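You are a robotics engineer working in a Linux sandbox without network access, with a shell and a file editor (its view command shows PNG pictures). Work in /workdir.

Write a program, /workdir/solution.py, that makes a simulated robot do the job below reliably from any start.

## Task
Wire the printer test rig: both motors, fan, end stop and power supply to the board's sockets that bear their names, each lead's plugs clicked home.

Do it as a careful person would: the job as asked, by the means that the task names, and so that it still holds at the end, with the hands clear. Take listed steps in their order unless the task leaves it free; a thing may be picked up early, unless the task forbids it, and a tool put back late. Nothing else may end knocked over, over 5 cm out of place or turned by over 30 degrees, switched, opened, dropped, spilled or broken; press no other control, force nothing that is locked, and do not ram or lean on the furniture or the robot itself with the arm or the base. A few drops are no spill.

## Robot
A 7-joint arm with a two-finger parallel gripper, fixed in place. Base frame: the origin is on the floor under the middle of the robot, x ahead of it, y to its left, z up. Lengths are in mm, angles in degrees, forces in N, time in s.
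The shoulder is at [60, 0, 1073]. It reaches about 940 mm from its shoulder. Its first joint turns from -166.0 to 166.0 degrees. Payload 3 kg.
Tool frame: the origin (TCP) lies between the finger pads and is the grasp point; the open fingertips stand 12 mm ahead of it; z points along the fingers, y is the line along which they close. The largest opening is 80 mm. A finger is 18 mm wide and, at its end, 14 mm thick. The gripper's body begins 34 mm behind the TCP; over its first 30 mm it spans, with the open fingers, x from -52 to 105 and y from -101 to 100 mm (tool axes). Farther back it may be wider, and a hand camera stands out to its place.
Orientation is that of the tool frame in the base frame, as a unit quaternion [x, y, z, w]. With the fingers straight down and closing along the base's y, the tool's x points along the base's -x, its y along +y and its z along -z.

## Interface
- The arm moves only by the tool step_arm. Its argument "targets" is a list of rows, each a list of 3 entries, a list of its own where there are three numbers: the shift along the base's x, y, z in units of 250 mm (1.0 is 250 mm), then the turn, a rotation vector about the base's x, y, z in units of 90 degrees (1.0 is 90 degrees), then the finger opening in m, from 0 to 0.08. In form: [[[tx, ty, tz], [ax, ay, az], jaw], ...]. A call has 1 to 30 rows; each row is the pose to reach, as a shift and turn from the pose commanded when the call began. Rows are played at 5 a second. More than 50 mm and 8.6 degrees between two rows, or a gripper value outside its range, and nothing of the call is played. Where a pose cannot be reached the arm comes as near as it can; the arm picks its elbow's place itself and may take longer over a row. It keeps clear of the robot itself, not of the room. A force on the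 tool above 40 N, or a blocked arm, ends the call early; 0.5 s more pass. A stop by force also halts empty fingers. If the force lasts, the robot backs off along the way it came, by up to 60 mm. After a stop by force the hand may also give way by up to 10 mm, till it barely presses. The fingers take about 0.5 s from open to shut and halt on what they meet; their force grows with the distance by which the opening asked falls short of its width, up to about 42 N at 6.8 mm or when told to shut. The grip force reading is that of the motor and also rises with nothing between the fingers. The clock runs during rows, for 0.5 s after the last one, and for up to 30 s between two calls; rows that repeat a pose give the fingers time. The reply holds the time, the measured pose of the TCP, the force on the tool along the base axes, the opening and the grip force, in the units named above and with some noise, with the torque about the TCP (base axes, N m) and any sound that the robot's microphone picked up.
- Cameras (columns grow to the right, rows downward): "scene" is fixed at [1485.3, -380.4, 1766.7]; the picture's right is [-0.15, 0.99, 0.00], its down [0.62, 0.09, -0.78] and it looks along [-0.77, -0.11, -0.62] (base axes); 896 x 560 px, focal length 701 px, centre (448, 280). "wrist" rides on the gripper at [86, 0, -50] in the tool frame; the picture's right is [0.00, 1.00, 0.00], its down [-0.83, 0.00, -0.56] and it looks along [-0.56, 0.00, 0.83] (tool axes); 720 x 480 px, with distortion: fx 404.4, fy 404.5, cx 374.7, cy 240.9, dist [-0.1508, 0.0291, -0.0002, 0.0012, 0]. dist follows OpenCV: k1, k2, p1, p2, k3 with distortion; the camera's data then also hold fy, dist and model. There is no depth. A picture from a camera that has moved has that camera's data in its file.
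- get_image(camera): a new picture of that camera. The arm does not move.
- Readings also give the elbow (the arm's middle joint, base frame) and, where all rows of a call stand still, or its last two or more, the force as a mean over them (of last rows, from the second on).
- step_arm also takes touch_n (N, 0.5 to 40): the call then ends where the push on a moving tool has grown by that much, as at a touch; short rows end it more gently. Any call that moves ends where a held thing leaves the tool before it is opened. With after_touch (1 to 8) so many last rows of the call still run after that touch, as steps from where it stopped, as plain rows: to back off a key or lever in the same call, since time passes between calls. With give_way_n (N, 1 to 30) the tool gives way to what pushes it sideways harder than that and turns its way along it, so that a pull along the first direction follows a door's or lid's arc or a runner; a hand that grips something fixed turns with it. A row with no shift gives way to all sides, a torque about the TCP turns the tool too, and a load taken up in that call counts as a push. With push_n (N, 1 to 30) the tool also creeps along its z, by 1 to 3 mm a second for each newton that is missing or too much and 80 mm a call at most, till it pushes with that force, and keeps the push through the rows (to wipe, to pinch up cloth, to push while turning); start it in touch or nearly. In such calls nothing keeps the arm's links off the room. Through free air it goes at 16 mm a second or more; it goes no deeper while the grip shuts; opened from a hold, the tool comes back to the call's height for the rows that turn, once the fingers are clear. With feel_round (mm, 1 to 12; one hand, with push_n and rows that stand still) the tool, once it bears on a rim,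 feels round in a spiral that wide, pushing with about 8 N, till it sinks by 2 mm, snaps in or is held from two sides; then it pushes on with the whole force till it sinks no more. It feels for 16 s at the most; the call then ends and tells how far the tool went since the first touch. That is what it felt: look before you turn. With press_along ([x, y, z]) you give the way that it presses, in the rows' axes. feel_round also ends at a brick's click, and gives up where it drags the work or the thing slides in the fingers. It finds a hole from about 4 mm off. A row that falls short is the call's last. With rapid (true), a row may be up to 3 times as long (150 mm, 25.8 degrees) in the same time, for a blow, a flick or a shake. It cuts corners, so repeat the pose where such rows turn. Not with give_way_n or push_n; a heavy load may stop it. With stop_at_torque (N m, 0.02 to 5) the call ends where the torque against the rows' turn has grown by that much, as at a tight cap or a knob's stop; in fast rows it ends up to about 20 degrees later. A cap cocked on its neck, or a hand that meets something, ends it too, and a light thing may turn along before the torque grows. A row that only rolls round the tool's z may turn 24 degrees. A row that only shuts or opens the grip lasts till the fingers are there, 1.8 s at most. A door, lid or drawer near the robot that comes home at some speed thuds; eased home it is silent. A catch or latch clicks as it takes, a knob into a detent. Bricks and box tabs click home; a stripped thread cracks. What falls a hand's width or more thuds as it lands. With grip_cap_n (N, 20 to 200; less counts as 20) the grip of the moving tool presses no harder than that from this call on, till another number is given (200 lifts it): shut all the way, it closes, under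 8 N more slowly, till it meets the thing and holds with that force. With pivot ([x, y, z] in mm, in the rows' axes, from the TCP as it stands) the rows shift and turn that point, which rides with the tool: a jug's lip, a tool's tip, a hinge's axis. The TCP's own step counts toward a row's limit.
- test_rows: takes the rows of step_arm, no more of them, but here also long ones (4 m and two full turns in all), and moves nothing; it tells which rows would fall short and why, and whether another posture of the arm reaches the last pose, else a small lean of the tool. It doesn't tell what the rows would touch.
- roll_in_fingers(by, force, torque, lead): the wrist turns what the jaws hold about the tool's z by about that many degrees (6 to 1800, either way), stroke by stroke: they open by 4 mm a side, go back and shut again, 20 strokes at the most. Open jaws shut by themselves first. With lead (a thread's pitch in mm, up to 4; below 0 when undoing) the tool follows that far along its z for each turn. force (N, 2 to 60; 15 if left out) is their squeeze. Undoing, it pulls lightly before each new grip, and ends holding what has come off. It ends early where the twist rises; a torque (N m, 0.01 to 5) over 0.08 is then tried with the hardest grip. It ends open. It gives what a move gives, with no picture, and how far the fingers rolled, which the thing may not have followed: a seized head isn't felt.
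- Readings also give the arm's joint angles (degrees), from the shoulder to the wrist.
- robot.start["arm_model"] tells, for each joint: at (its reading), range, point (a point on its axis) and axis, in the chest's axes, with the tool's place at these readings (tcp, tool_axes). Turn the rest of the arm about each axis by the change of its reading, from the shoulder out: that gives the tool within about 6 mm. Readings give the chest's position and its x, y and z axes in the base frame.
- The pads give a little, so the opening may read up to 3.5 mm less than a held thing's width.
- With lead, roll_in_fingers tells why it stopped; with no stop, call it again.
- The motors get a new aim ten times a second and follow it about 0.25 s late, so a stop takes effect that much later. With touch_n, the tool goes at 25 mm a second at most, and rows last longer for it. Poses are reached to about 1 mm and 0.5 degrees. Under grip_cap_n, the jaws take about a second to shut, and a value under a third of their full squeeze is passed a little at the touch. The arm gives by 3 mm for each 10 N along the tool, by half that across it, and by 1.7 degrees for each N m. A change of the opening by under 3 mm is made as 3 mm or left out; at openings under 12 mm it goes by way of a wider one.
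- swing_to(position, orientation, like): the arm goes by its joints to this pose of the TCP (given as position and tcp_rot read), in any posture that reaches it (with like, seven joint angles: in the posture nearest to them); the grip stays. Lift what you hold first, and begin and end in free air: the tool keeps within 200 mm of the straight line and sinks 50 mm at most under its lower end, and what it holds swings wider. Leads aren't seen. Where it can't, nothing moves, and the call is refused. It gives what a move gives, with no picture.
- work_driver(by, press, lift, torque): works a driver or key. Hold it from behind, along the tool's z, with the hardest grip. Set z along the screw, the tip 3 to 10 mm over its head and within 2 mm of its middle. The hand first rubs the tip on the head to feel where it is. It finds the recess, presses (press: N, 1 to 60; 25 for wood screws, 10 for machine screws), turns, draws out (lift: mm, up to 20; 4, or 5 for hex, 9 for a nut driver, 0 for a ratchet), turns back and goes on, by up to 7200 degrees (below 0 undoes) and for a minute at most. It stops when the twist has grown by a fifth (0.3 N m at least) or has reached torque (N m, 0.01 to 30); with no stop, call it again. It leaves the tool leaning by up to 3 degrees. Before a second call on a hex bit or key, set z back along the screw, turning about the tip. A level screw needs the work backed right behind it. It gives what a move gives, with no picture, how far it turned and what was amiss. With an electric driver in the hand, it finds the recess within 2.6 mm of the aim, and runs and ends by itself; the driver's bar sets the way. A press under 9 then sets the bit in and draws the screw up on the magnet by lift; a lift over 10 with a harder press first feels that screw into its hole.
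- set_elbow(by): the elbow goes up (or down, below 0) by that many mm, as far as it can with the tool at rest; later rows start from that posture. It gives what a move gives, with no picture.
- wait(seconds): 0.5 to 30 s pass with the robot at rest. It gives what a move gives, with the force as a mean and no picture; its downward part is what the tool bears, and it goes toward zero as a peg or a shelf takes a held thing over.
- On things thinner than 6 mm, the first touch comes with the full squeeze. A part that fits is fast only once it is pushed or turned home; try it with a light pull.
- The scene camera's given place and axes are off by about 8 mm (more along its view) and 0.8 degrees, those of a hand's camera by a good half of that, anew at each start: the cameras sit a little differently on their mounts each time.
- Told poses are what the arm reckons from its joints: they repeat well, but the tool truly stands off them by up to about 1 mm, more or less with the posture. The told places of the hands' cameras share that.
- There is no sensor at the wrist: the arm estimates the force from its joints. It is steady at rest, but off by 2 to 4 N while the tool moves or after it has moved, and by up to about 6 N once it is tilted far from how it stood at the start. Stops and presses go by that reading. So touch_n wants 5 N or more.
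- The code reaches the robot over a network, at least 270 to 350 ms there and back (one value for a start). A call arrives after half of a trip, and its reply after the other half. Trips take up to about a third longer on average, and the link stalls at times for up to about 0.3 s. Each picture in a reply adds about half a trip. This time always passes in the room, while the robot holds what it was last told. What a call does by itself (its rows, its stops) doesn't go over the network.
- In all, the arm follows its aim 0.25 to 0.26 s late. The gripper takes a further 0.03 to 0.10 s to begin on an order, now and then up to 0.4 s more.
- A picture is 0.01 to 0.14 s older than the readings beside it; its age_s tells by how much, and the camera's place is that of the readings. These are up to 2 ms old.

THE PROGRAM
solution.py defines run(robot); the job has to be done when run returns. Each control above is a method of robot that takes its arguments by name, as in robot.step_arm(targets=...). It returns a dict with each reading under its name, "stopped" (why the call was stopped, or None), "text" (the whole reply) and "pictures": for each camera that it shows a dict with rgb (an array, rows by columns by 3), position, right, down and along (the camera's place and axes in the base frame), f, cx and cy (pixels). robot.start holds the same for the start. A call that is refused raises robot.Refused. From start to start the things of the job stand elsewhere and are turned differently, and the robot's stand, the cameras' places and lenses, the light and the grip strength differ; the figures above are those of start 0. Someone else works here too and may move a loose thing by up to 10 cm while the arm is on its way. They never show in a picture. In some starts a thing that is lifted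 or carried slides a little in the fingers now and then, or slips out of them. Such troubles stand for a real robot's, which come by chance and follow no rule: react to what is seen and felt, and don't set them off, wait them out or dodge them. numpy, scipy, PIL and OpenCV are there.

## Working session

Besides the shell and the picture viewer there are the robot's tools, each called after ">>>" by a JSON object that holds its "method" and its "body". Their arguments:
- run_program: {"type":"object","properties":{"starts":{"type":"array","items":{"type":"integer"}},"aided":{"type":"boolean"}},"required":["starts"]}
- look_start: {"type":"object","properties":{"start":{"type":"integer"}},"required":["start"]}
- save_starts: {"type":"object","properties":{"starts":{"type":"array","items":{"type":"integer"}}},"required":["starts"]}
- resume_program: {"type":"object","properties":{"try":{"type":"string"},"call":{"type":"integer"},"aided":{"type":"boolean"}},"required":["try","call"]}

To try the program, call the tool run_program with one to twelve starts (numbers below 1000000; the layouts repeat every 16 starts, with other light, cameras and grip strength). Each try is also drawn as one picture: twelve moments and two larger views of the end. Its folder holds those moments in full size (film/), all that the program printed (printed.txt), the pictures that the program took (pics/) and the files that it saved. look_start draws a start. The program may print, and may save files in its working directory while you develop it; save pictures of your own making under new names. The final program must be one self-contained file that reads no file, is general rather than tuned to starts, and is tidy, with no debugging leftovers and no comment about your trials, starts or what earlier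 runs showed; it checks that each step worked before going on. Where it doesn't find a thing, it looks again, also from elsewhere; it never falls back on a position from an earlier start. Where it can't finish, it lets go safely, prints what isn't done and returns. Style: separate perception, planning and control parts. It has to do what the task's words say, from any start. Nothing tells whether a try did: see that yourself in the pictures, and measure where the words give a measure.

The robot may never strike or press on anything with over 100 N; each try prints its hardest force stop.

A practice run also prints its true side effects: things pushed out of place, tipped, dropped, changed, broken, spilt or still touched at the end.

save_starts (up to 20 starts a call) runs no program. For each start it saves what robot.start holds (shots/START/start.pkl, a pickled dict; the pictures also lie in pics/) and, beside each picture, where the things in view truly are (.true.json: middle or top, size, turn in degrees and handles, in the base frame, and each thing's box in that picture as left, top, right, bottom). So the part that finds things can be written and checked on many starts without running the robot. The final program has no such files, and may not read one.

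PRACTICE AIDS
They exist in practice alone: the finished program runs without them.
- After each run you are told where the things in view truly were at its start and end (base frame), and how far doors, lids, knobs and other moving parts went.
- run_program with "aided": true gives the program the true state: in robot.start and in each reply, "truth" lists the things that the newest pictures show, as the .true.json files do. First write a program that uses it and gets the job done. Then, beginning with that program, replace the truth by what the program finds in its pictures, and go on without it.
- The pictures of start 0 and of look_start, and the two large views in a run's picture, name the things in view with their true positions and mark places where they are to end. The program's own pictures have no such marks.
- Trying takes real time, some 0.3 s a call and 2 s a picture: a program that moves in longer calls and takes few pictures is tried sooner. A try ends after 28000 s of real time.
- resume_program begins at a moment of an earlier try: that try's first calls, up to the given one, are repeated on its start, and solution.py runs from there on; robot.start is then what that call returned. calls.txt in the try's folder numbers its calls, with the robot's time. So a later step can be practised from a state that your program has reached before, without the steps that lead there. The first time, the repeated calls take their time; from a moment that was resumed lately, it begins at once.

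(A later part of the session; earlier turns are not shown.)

View /workdir/v/a.png

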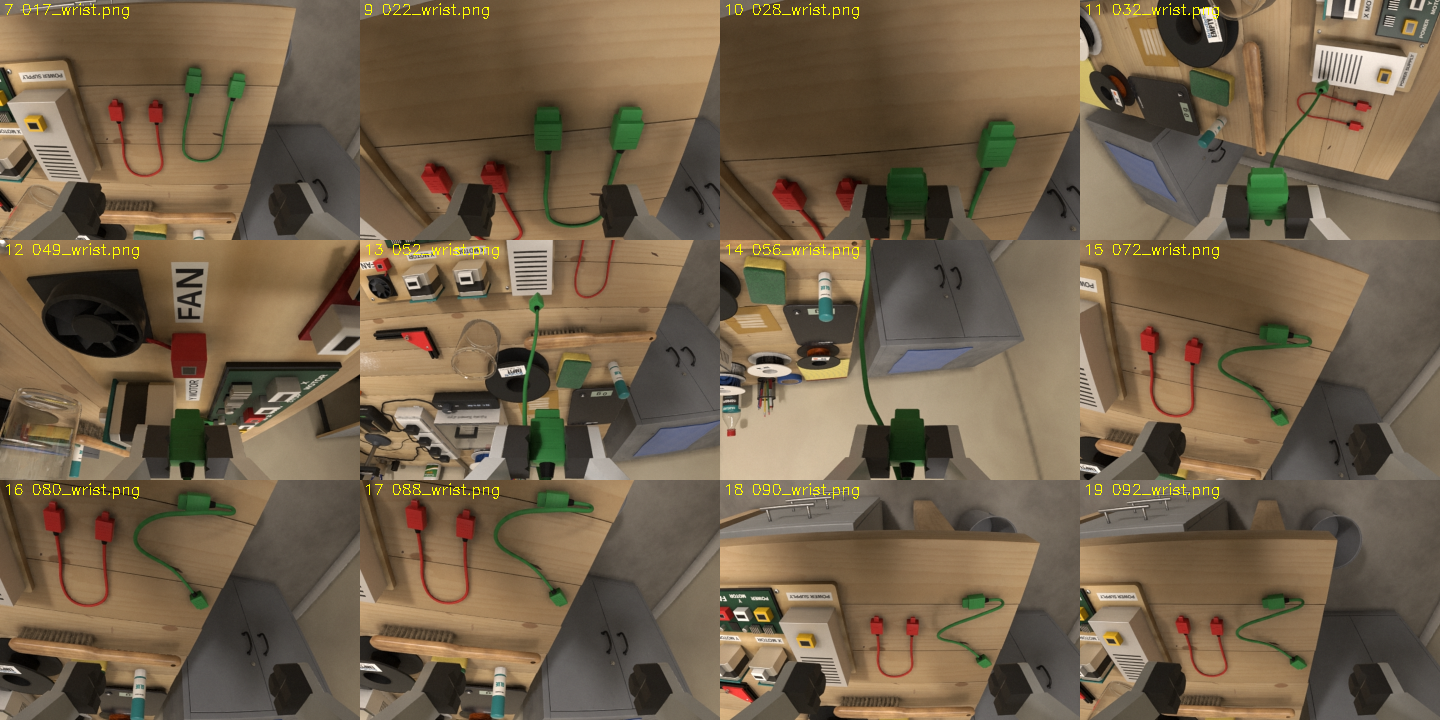

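```bash
cd /workdir; cmp solution.py dev/final_072.py && echo same; wc -l src/*; cat src/e_job*
```

```text
same
   201 src/a_model.py
   218 src/b1_percept.py
   310 src/b2_plugs.py
   123 src/b3_held.py
   427 src/c_plan.py
    89 src/d_ctrl.py
   671 src/e_job.py
  2039 total


# ======================================================================================================
# The job
# ======================================================================================================

class Setback(Exception):
    """A step didn't work; the job may go on with another try."""


class OutOfReach(Setback):
    """A plug can't be had where it lies."""


SEARCH = [(40, 300, 0), (40, -330, 0), (40, 0, 20), (40, -480, 0), (40, 450, 0), (140, 260, 0), (140, -300, 0)]
ABOVE_CORDS = 210                               # the fingertips pass over the wired leads from this height on
HANGING = np.array([48, 0, -205.0])             # where a lead's other plug hangs from a level hand with no yaw
# From where that plug would be level with the ground: the hand's way that tips it over on to its broad side.
TOPPLE = np.array([(0, 0, 50), (0, 0, 22), (-10, 0, 10), (-22, 0, -2), (-36, 0, -20), (-48, 0, -45)], float)
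LANE = 260                                      # how far at least from the rig's middle a lead is put down
TURNS, TRIES = 4, 20                            # how often a lead is taken on, and how many tries it has each time
FIRM = 95                                       # mm2: with less of it between the pads, a plug is picked again
GRIP, EASY_GRIP, FULL_GRIP = 32, 20, 200        # N: carries a plug; lets a stiff one swivel; holds it against the catch
# Where the nose feels for a socket's mouth, off the aim: the camera is least sure along its line of sight.
PROBES = [(0, 0), (2, 0), (-2, 0), (4, 0), (-4, 0), (1, 1.6), (1, -1.6), (-1.5, 1.6), (-1.5, -1.6), (6, 0), (-6, 0)]
# The push (N) and the plug's tilt, try by try: the catch only takes a plug that is straight to a few degrees.
PUSHES = [(16, 0), (16, 4), (16, -4), (17, 8), (17, -8), (20, 0), (20, 5), (20, -5), (20, 12), (20, -12)]


class Job:
    def __init__(self, robot):
        self.arm = Arm(robot)
        self.shoulder = np.add(robot.start['chest position'], robot.start['arm_model']['point'][1])
        self.plan = Planner(self.shoulder)
        self.tool_from_camera = camera_pose(robot.start['pictures']['wrist']).inv @ self.arm.pose
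        self.mount, self.gains = Pose(), np.ones(3)
        self.lead = LEADS[0]                    # the lead that is being wired
        self.held = None                        # the pose of its plug in the tool frame
        self.places = {}                        # where a lead's loose plug was last seen or put
        self.lanes = {}                         # how far to the left a lead has its place on the bench
        self.search = list(SEARCH)              # where else to look, the last place that had a lead first
        self.layings = Counter()                # how often a lead's second plug has been set down to wait
        self.tangles = Counter()                # how often a lead has been caught on the hand
        self.searches = 0                       # how many searches have come to nothing
        self.missed = []                        # the grasps that have led to nothing
        self.blocked = []                       # the swings where something was in the way
        self.loosened = set()                   # the sockets whose plugs may have been pulled off their catches
        self.pops = 0                           # the plugs that were heard coming out and are accounted for

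    @property
    def tether(self):
        return self.plan.tether(self.lead)

    def points(self, opening=0.0):
        """The hand and the plug in it."""
        hand = hand_points(max(self.arm.width, opening))
        return hand if self.held is None else np.concatenate([hand, self.held(plug_points(self.lead))])

    # ---- moving

    def go(self, *waypoints, mm=45.0, **options):
        poses, last = [], self.arm.aim
        for pose in waypoints:
            if norm(pose.p - last.p) + norm(pose.R - last.R) > 0.01:
                poses += self.plan.between(last, pose, mm)
            last = pose
        return self.arm.follow(poses, **options)

    def move(self, *waypoints, **options):
        if not self.go(*waypoints, **options):
            raise Setback(self.arm.hitch)

    def travel(self, goal, least=0.0, via=(), **options):
        """Goes there over whatever stands between, or by the waypoints given; no lower than least on the way."""
        start, plan = self.arm.aim, self.plan
        points = self.points(options.get('jaw', 0))
        if not via and norm(goal.p - start.p) + norm(turn_vector(goal.R @ start.R.T)) < 50:
            self.move(*plan.way(start, goal, points, least), **options)
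        else:
            way = [*via, goal] if via else plan.way(plan.level(start), plan.level(goal), points, least)
            self.move(*plan.levelled([start, *way]), goal, **options)

    def carry(self, goal):
        """Takes the held plug there; a cord that is fast is drawn out first, lest its slack catch on the turning hand."""
        start, tether, via = self.arm.aim, self.tether, []
        far = norm((goal.p - start.p)[:2]) > 50 or abs(winding(goal, tether) - winding(start, tether)) > 30
        if tether is not None and far:
            yaw = hand_angles(goal.R)[0]
            self.move(self.plan.eased(start + Z * max(0, 125 - start.p[2])), mm=30)
            via = [Pose(hand_turn(yaw), tether + turn(Z, yaw) @ [-50, 0, 145]), goal + Z * max(0, 125 - goal.p[2])]
        self.travel(goal, via=via, mm=30)

    def carry_hanging(self, goal, spot, doubts=False):
        """Lifts the whole lead by the held plug, lays its other plug down at the spot and goes on to the goal.

        With doubts, it goes on only if that plug is seen to hang free.
        """
        start, hanging = self.arm.aim, turn(Z, hand_angles(goal.R)[0]) @ HANGING
        low = Pose(goal.R, spot - hanging)
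        height = ABOVE_CORDS - 30 if self.plan.plugged and start.p[1] * low.p[1] < 0 else 100
        up, over = (Pose(pose.R, [*pose.p[:2], height - HANGING[2]]) for pose in (start, low))
        self.travel(self.plan.level(over), via=[up], mm=35, rest=5)
        seen = find_hanging(self.view(), self.lead, over.p + hanging)
        if seen is not None:
            # A bow fore or aft comes out of the cord as it goes slack; one to the side stays.
            sideways = goal.R[:, 1]
            low = low + sideways * np.clip(sideways @ (over.p + hanging - seen), -50, 50)
        elif doubts:
            self.tangles[self.lead] += 1
            raise Setback('its other plug does not hang free')
        toppling = [low + shift for shift in TOPPLE]
        way = goal.p - toppling[-1].p
        arc = [toppling[-1] + way * [np.sin(a), np.sin(a), 1 - np.cos(a)] for a in np.linspace(0, np.pi / 2, 11)[1:-1]]
        self.travel(goal, via=toppling + arc, mm=25)
        self.places[self.lead] = spot

    def shed(self):
        """Wipes off on to the bench a lead that may have caught on the back of the hand."""
        arm, plan = self.arm, self.plan
        spot = np.array([10, np.copysign(320, arm.aim.p[1]), 40])
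        tipped = plan.tipped(spot)
        self.travel(plan.level(Pose(tipped.R, spot + Z * 40)), ABOVE_CORDS + 60, jaw=30)
        self.go(tipped, tipped + Y * -70, mm=20, touch_n=15)
        self.go(plan.eased(arm.aim + Z * 120), mm=30)

    def unwind(self):
        """The shoulder winds up over many moves; this sets it straight again, high above the rig."""
        arm, plan = self.arm, self.plan
        high = plan.level(Pose(DOWN, [-40, np.clip(arm.aim.p[1], -200, 200), 330]))
        joints, bearing = arm.reply['joint angles'], plan.posture(arm.aim).azimuth + heading(arm.frame.R[:, 0])
        if abs(joints[0] - bearing) > 65 or abs(joints[2]) > 75:
            self.travel(high, ABOVE_CORDS)
            arm.change_posture(plan.plain_joints(high) + np.eye(7)[0] * heading(arm.frame.R[:, 0]))

    # ---- looking

    def view(self):
        arm = self.arm
        view = View(arm.picture(), arm.frame, self.mount, self.gains)
        view.add_hand(arm.frame.inv @ view.told @ self.tool_from_camera, arm.width)
        return view

    def look(self, target, distance=260, yaw=0):
        """Three views of a place, side by side."""
        self.unwind()
        middle = self.plan.view(target, distance, yaw)
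        side = middle.R[:, 1] * 75 * (np.sign(middle.R[:, 1] @ (self.arm.aim.p - middle.p)) or 1)
        poses = [self.plan.eased(pose) for pose in (middle + side, middle, middle + -side)]
        self.travel(poses[0], ABOVE_CORDS, jaw=80)
        views = [self.view()]
        for pose in poses[1:]:
            self.go(pose)
            views.append(self.view())
        return views

    def work_in(self, frame):
        self.arm.work_in(frame)
        self.plan.shoulder = frame.inv(self.shoulder)

    def find_rig(self):
        arm = self.arm
        lookouts = [Pose(hand_turn(yaw), turn(Z, yaw) @ [reach, 0, BENCH_HEIGHT + 370])
                    for reach in (520, 420) for yaw in (0, -35, 35, -70, 70)]
        for least, lookout in [(2.7, None)] + list(itertools.product((2.7, 1.8), lookouts)):
            if lookout:
                self.go(lookout)
            spotted = spot_rig(arm.picture() if lookout else arm.robot.start['pictures']['wrist'], least)
            if not spotted:
                continue
            self.work_in(rig_pose(*spotted[0]))
            pictures = []
            for yaw, lean, y in ((-55, 0, -20), (0, -22, 0), (55, 0, 20), (0, 15, 50), (0, 15, -50)):
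                self.go(self.plan.view((35, y, 30), 270, yaw, lean), jaw=80, rest=1)
                pictures.append(arm.picture())
            survey = survey_rig(pictures, *spotted)
            if survey:
                frame, self.mount, self.gains = survey
                self.work_in(frame)
                return
            self.work_in(Pose())
        raise Setback('the rig was not found')

    def find_loose(self):
        """The views that show loose plugs of the lead, and those plugs."""
        tether = self.tether
        known = [self.places[self.lead]] if self.lead in self.places else []
        around = self.search if tether is None else [tether * [1, 1, 0] + [30, y, 0] for y in (0, 130, -130)]
        for place in known + around:
            if tether is not None and norm((place - tether)[:2]) > CORD_LENGTH:
                continue
            views = self.look(place, yaw=(0, 50, -50)[self.searches % 3])
            plugs = find_plugs(views, self.lead, self.plan.plugged)
            if plugs:
                self.search.sort(key=lambda other: other is not place)
                self.places[self.lead] = plugs[0](PLUG_MIDDLE)
                self.lanes.setdefault(self.lead, np.mean([plug.p[1] for plug in plugs]))
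                self.searches = 0
                return views, plugs
        self.searches += 1
        raise OutOfReach('no loose plug was found')

    def measure(self, doubt, *others):
        """Looks how the plug sits between the pads: as expected, as one of the others or, failing that, anyhow."""
        arm = self.arm
        if not arm.grips:
            raise Setback('the plug is not in the hand')
        view = self.view()
        seen = find_held(view, self.lead, self.held, arm.width, doubt)
        rivals = [find_held(view, self.lead, other, arm.width, doubt) for other in others]
        if stand_angle(self.held) < 45 and max(sighting.score for sighting in [seen] + rivals) < 0.48:
            guesses = [slipped(self.held, 0, 0, 0, angle - stand_angle(self.held)) for angle in (10, 50, 90)]
            rivals += [find_held(view, self.lead, guess, arm.width, (4, 16)) for guess in guesses]
        self.held = max([seen] + [rival for rival in rivals if rival.score > seen.score + 0.12], key=lambda s: s.score).pose
        return view

    # ---- taking and leaving a plug

    def pick(self, socket):
        """Picks a loose plug of the lead for that socket."""
        plan, lead = self.plan, self.lead
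        views, plugs = self.find_loose()
        options = []
        for plug in plugs:
            mates = [other for other in plugs if other is not plug]
            grasp = plan.grasp(plug, mates, leads_near(views, plug), socket, self.missed)
            free, under = free_strand(views, lead, plug) if self.tether is None else (0, None)
            risk = HOPELESS if plan.under_cord(plug(PLUG_MIDDLE)) and self.layings[lead] < 4 else 0
            # Held by the plug that lay nearer to the rig, a lead hangs without a sideways bow.
            if grasp and (self.tether is None or grasp.cost + risk < HOPELESS):
                options.append((grasp.cost + risk + abs(plug.p[1]) / 8 - free / 4, grasp, plug, under))
        if not options:
            raise OutOfReach('no plug can be gripped where it lies')
        _, grasp, plug, under = min(options, key=lambda option: option[0])
        self.travel(grasp.pose + grasp.approach * -APPROACH, self.arm.aim.p[2], jaw=50)
        seen = refine_plug(views + [self.view()], lead, plug, [other(PLUG_MIDDLE) for other in plugs])
        if seen.score < 0.5:
            raise Setback('the plug has moved')
        grasp = plan.grasp_with(seen.pose, grasp.pose.R, grasp.width, grasp.opening) or grasp
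        self.move(grasp.pose + grasp.approach * -20, mm=15, jaw=grasp.opening)
        self.missed.append(grasp.pose)
        self.take(grasp.pose, grasp.width, grasp.held)
        self.move(self.arm.aim + Z * 30, mm=15)
        self.measure((2, 4))
        if pad_patch(self.held)[1] < min(FIRM, pad_patch(grasp.held)[1] - 30):
            self.go(grasp.pose, mm=5, touch_n=8)
            self.release(8)
            raise Setback('the plug has slid in the fingers')
        if pad_patch(grasp.held)[1] < SHALLOW:
            raise Setback('the plug is held by an edge only')
        if self.tangles[lead] and self.tether is None:
            # With the plug's tail down, a loop of its own cord slides off.
            self.move(plan.eased(self.arm.aim + Z * 120), plan.tipped([*self.arm.aim.p[:2], 290]), mm=20, rest=5)
        elif under is not None:
            # Lifted right there, the cord is steep and the other lead slides off it.
            self.move(*(plan.level(Pose(self.arm.aim.R, under + Z * z)) for z in (100, 290)), mm=15)

    def draw_clear(self):
        """Draws a plug of the loose lead into the open, pressed under the fingertips; tells whether there was a way."""
        arm, plan = self.arm, self.plan
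        views = self.look(self.places.get(self.lead, self.search[0]))
        drags = [drag for plug in find_plugs(views, self.lead, plan.plugged)
                 for drag in plan.drags(plug, leads_near(views, plug), self.missed)]
        if not drags:
            return False
        _, start, end = min(drags, key=lambda drag: drag[0])
        self.missed.append(start)
        self.travel(start + Z * 15, ABOVE_CORDS, jaw=0)
< truncated lines 278-360 >
...the plug can not be reached in its socket')
        home, held = holds[0]
        self.travel(home + home.R[:, 2] * -35, ABOVE_CORDS, jaw=max(openings, default=20))
        for aside in (1.2, -1.2, 3, -3, None):
            if self.reach(home) or aside is None:
                break
            home = holds[0][0] + Y * aside
            self.move(home + home.R[:, 2] * -30, mm=10)
        self.take(home, 16, held)

    def vacate(self, socket):
        self.plan.plugged.discard(socket)
        self.loosened.discard(socket)

    def unplug(self, socket, angle):
        self.grip_seated(socket, angle)
        pops = self.arm.sounds['pop']
        self.vacate(socket)
        self.move(self.arm.aim + Z * 25, mm=5)
        self.pops += min(1, self.arm.sounds['pop'] - pops)
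        self.measure((1.5, 6))

    def put_down(self):
        """Lays the held plug down on a free, level place."""
        arm, plan, lead, cord = self.arm, self.plan, self.lead, self.tether
        if cord is None:
            spot = np.array([-15, self.free_lane(), 0])
            cord = min((spot + [x, 40 * np.sign(spot[1]), 0] for x in (155, 125, 95)),
                       key=lambda place: max(0.0, plan.strain(plan.level(Pose(DOWN, place - HANGING + Z * 100)))))
        else:
            spot = np.array(PARKING[lead.board if lead.board in plan.plugged else lead.device][0], float)
        pose = plan.lay_down(self.points(24), self.held, spot, cord)
        if self.tether is None and norm((spot - arm.aim.p)[:2]) > 90:
            self.carry_hanging(pose + Z * 30, cord)
        self.carry(pose + Z * 30)
        self.go(pose, mm=5, touch_n=8)
        self.places[lead] = spot
        if self.tether is None:
            self.release(16, rise=25)
            self.shake_off()
        else:
            self.release(16)

    def shake_off(self):
        """Rocks the open hand, so that a cord slides off the ledge behind a pad; more widely while a plug hangs on."""
        plan, start = self.plan, self.arm.aim
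        for rock, ahead, height in ((25, 0, 80), (48, 35, 100), (-55, 35, 105)):
            low = [start.p[0] + ahead, start.p[1], max(start.p[2], height)]
            poses = [plan.eased(Pose(hand_turn(hand_angles(start.R)[0], 0, roll), low)) for roll in (0, rock, -rock, 0)]
            for pose in poses:
                if plan.clearance(pose(hand_points(80))) > 5:
                    self.go(pose, jaw=80, rest=abs(rock) // 20)
            self.go(plan.level(Pose(start.R, low) + Z * 58))
            if not rides(self.view(), self.lead):
                return

    def let_go(self):
        """Frees the hand after a setback."""
        arm = self.arm
        if self.held is not None and (arm.grips or arm.pinches):
            if arm.pinches:
                self.held = self.held + self.held.R[:, 2] * 18
            try:
                self.go(self.plan.eased(arm.aim + Z * 15), mm=8)
                self.put_down()
                return
            except Setback as setback:
                print(f'{self.lead.name}: while putting it down, {setback}')
        if (arm.grips or arm.pinches) and arm.aim.p[2] > 110:
            self.go(self.plan.level(Pose(arm.aim.R, [*arm.aim.p[:2], 20])), mm=10, touch_n=8)
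        self.release(8, 45)

    # ---- standing a plug up and plugging it in

    def stand_up(self, socket, margin):
        """Turns the plug between the pads till it points nearly along the fingers."""
        arm, plan = self.arm, self.plan
        # A motor's lead is taken on to the rig, lest its cord sweep over the leads that lie beside that.
        on_rig = 'MOTOR' in socket and self.tether is None
        near = np.array(SOCKETS[self.lead.device].top) if on_rig else arm.aim.p
        flatter = slipped(self.held, 0, 0, 0, np.clip(90 - stand_angle(self.held), -12, 0))
        swings = (plan.swing(self.lead, held, socket, near, margin, self.blocked) for held in (self.held, flatter))
        swing = next(filter(None, swings), None)
        if not swing:
            raise Setback('the plug can not be stood up as it is held')
        start = swing.pose(0) + Y * 3
        if self.tether is None and (norm((start.p - arm.aim.p)[:2]) > 220 or arm.aim.p[2] > ABOVE_CORDS):
            self.carry_hanging(start + Z * 20, np.array(ON_SUPPLY if on_rig else (80, np.sign(start.p[1]) * 250, 0)))
        self.carry(start + Z * 20)
        if not self.go(start, mm=5, touch_n=8) and norm(arm.pose.p - start.p) > 2:
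            self.blocked.append(swing)
            self.move(start + Z * 25, mm=10)
            self.measure((2.5, 10))
            return
        self.blocked.clear()
        step, give, grip = 0, 3.0, GRIP
        for _ in range(swing.last // 2 + 5):
            grip = EASY_GRIP if give > 8.5 else grip
            self.move(swing.pose(step, 3) + Y * -give, mm=4, rest=1, grip_cap_n=grip)
            step, give = max(step, swing.step_at(arm.pose)), max(0.0, arm.pose.p[1] - arm.aim.p[1])
            if step == swing.last or give > 15:
                break
        clear = Pose(arm.aim.R, arm.pose.p) + Y * 5
        self.move(clear, clear + Z * 20, mm=10, grip_cap_n=GRIP)
        before, self.held = self.held, swing.plugs[step]
        self.measure((1.5, 6), before)

    def home(self, socket):
        """The hand's pose with the held plug home in the socket."""
        homes = self.plan.insertions(self.held, socket, self.tether)
        if not homes:
            raise Setback('the plug can not go in as it is held')
        return homes[0]

    def insert(self, socket, sweep=0):
        """Takes the held plug to the socket and pushes it in; tells whether it clicked home."""
        arm = self.arm
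        self.carry(self.home(socket) + Z * 20)
        arm.follow([], rest=2, grip_cap_n=FULL_GRIP)
        mouth = find_mouth(self.measure((1, 4)), socket, Pose(), 3)
        if not self.plan.insertions(self.held, socket):
            return False
        home = self.home(socket)
        sideways = home.R[:, 1]
        if mouth is not None:
            home = home + sideways * (sideways @ (mouth - SOCKETS[socket].top))
        if sweep:
            self.sweep(home, X * sweep)
        home = self.feel_mouth(home)
        if home and self.push(home):
            self.plan.plugged.add(socket)
            self.missed.clear()
            self.release()
            return True
        self.move(Pose(arm.aim.R, arm.pose.p) + Z * 20, mm=5)
        self.measure((2.5, 10))
        if self.held(PLUG_MIDDLE)[2] < 3.5:
            raise Setback('the plug has slid back between the pads')
        return False

    def sweep(self, home, way):
        """Draws the nose that way close over the socket, which pushes off a cord that lies there."""
        poses = [home + way * along + Z * up for along, up in ((-22, 30), (-22, 9.5), (22, 9.5), (0, 9.5))]
        if min(self.plan.clearance(pose(self.points())) for pose in poses) > 0.5 and max(map(self.plan.strain, poses)) < 1:
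            self.move(*poses, mm=6)

    def feel_mouth(self, home):
        """Sets the nose down lightly here and there; gives the home pose over the place where it sinks in."""
        arm = self.arm
        shifts = np.array(PROBES) @ [np.cross(home.R[:, 1], Z), home.R[:, 1]]
        heights = []
        for shift in shifts:
            self.set_down(home + shift)
            heights.append(arm.pose.p[2])
            if heights[-1] < home.p[2] + 3.6:
                return None
            sunk = np.array(heights) < min(max(heights) - 0.6, min(heights) + 0.6)
            if len(heights) > 2 and sunk.any():
                return home + shifts[:len(sunk)][sunk].mean(0)
        return None

    def set_down(self, home):
        """Brings the nose down on the socket, too lightly for the plug to slip."""
        clear = home + Z * 9.5
        self.move(Pose(home.R, [*self.arm.aim.p[:2], clear.p[2]]), clear, home + Z * 3, mm=3.3, rest=2)

    def push(self, home):
        """Pushes the held plug against the catch and rocks it about its tip; tells whether it clicked home."""
        arm = self.arm
        snaps = arm.sounds['snap']
        self.set_down(home)
        tip = (arm.aim @ self.held)(Z * NOSE_LENGTH)
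        sink, room = 0.0, min(1.5, self.plan.clearance(home(HAND_BODY)))
        for force, tilt in PUSHES[:1] + PUSHES:
            R = turn(home.R[:, 1], tilt)
            rocked = Pose(R, tip - R @ tip)
            if tilt and self.plan.clearance((rocked @ home)(HAND_BODY)) < room:
                continue
            for _ in range(2):
                sink += np.clip((force - arm.force[2]) / 3.8, -1, 3)
                self.go(rocked @ (home + Z * 3) + Z * -sink, mm=1.5, rest=2)
                if arm.sounds['snap'] > snaps or arm.hitch or arm.force[2] > force - 1.5:
                    break
            if arm.sounds['snap'] > snaps:
                self.go(arm.aim + Z * -np.clip((12 - arm.force[2]) / 3.8, 0, 2), mm=1.5, rest=1)
                return True
            if arm.hitch or arm.force[2] > force + 9 or (arm.pose @ self.held)(Z * NOSE_LENGTH)[2] < tip[2] - 3.5:
                break
        return False

    # ---- the whole job

    def open_ends(self, lead):
        return [name for name in (lead.board, lead.device) if name not in self.plan.plugged - self.loosened]

    def connect(self, anew):
        """Brings one more plug of the lead home; anew, it first takes up the whole lead, even out of its socket."""
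        lead, plan = self.lead, self.plan
        taken = {lead.board, lead.device} & plan.plugged
        loosened = taken & self.loosened
        if loosened or (taken and not anew):
            socket, parking = min(loosened or self.open_ends(lead)), None
        else:
            layings = plan.layings(lead)
            socket, parking = layings[self.layings[lead] % len(layings)]
        if loosened or (taken and anew):
            self.unplug(min(loosened or taken), plan.plug_angle(socket))
        else:
            if anew and not self.draw_clear():
                self.lay_out(self.pinch_cord())
            self.pick(socket)
        if not plan.takes(socket, held_across(self.held)):
            raise Setback('the plug can not go in as it is held')
        for sweep in (0, 1, -1):
            for margin in (2.2, 3.0, 4.0):
                if not plan.stands(self.held, socket):
                    self.stand_up(socket, margin)
            if parking is not None:
                self.carry_hanging(self.home(socket) + Z * 20, parking, doubts=self.tangles[lead] < 2)
                self.layings[lead] += 1
                parking = None
            if self.insert(socket, sweep):
                return
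        raise Setback('the plug did not click home')

    def wire(self, lead):
        """Goes on till both plugs are home; where one fails and fails, the lead is laid anew."""
        self.lead, failures = lead, 0
        for _ in range(TRIES):
            if not self.open_ends(lead):
                return
            anew = failures >= 3
            try:
                self.connect(anew)
                failures, doubt = 0, False
            except Setback as setback:
                print(f'{lead.name}: {setback}')
                failures = 0 if anew else failures + (3 if isinstance(setback, OutOfReach) else 1)
                doubt = anew and self.tether is not None
                self.let_go()
            if doubt or self.arm.sounds['pop'] > self.pops:
                self.check()

    def set_aside(self, lead):
        """Takes a lead that is still loose over to the left of the rig."""
        self.lead, self.lanes[lead] = lead, LANE
        for _ in range(3):
            if self.tether is not None or self.places.get(lead, -Y)[1] > 0:
                return
            try:
                self.pick(lead.board)
                self.put_down()
            except Setback as setback:
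                print(f'{lead.name}: {setback}')
                self.let_go()

    def feels_plug(self, socket):
        """Whether the fingers find a plug in that socket; None where they can't get to it."""
        try:
            self.grip_seated(socket)
            found = True
        except Setback:
            found = False if self.arm.width < 9 else None
        self.release()
        return found

    def check(self):
        """Looks which plugs are still in their sockets, and feels for those that are in doubt."""
        plan, popped = self.plan, self.arm.sounds['pop'] > self.pops
        if popped:
            self.shed()
        self.pops = self.arm.sounds['pop']
        views, pulled = self.look((35, 0, 30), 290), []
        ends = [(lead, socket) for lead in LEADS for socket in (lead.board, lead.device) if socket in plan.plugged]
        for lead, socket in ends:
            state = socket_state(views, lead, socket)
            if state == 'filled' or (state == 'hidden' and not popped):
                continue
            felt = self.feels_plug(socket)
            if felt is False or (felt is None and state == 'empty'):
                print(f'{lead.name}: it has come out of {socket}')
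                self.vacate(socket)
                self.places[lead] = np.array(SOCKETS[socket].top)
                pulled.append(lead)
        if popped and ends:
            # A pull on a cord acts on both its plugs; one that stays in its socket may still be off its catch.
            pulled = pulled or [max(ends, key=lambda end: askew(views, *end))[0]]
            self.loosened |= {socket for lead, socket in ends if lead in pulled} & plan.plugged

    def wire_all(self):
        """Wires the first lead that is not in, again and again, till a check of the whole rig finds nothing amiss."""
        self.find_rig()
        turns, checked = Counter(), False
        while turns[None] < 2 * TURNS:
            lead = next((lead for lead in LEADS if self.open_ends(lead) and turns[lead] < TURNS), None)
            if checked and not lead:
                break
            turns[lead] += 1
            try:
                if lead and lead.device == 'END STOP':
                    # The power lead lies where this one needs room.
                    self.set_aside(LEADS[-1])
                if lead:
                    self.wire(lead)
                else:
                    self.check()
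                checked = not lead
            except Exception as trouble:        # whatever it is, the hand lets go and the next turn begins
                print(f'A turn was cut short: {trouble}')
                self.let_go()
        self.go(self.plan.level(Pose(self.arm.aim.R, [*self.arm.aim.p[:2], ABOVE_CORDS + 60])))


def run(robot):
    job = Job(robot)
    try:
        job.wire_all()
    except Setback as trouble:
        print(f'Stopped: {trouble}')
        job.let_go()
    undone = [f'{lead.name} at {socket}' for lead in LEADS for socket in job.open_ends(lead)]
    print('Not done: ' + ', '.join(undone) if undone else 'All ten plugs have clicked home.')
```

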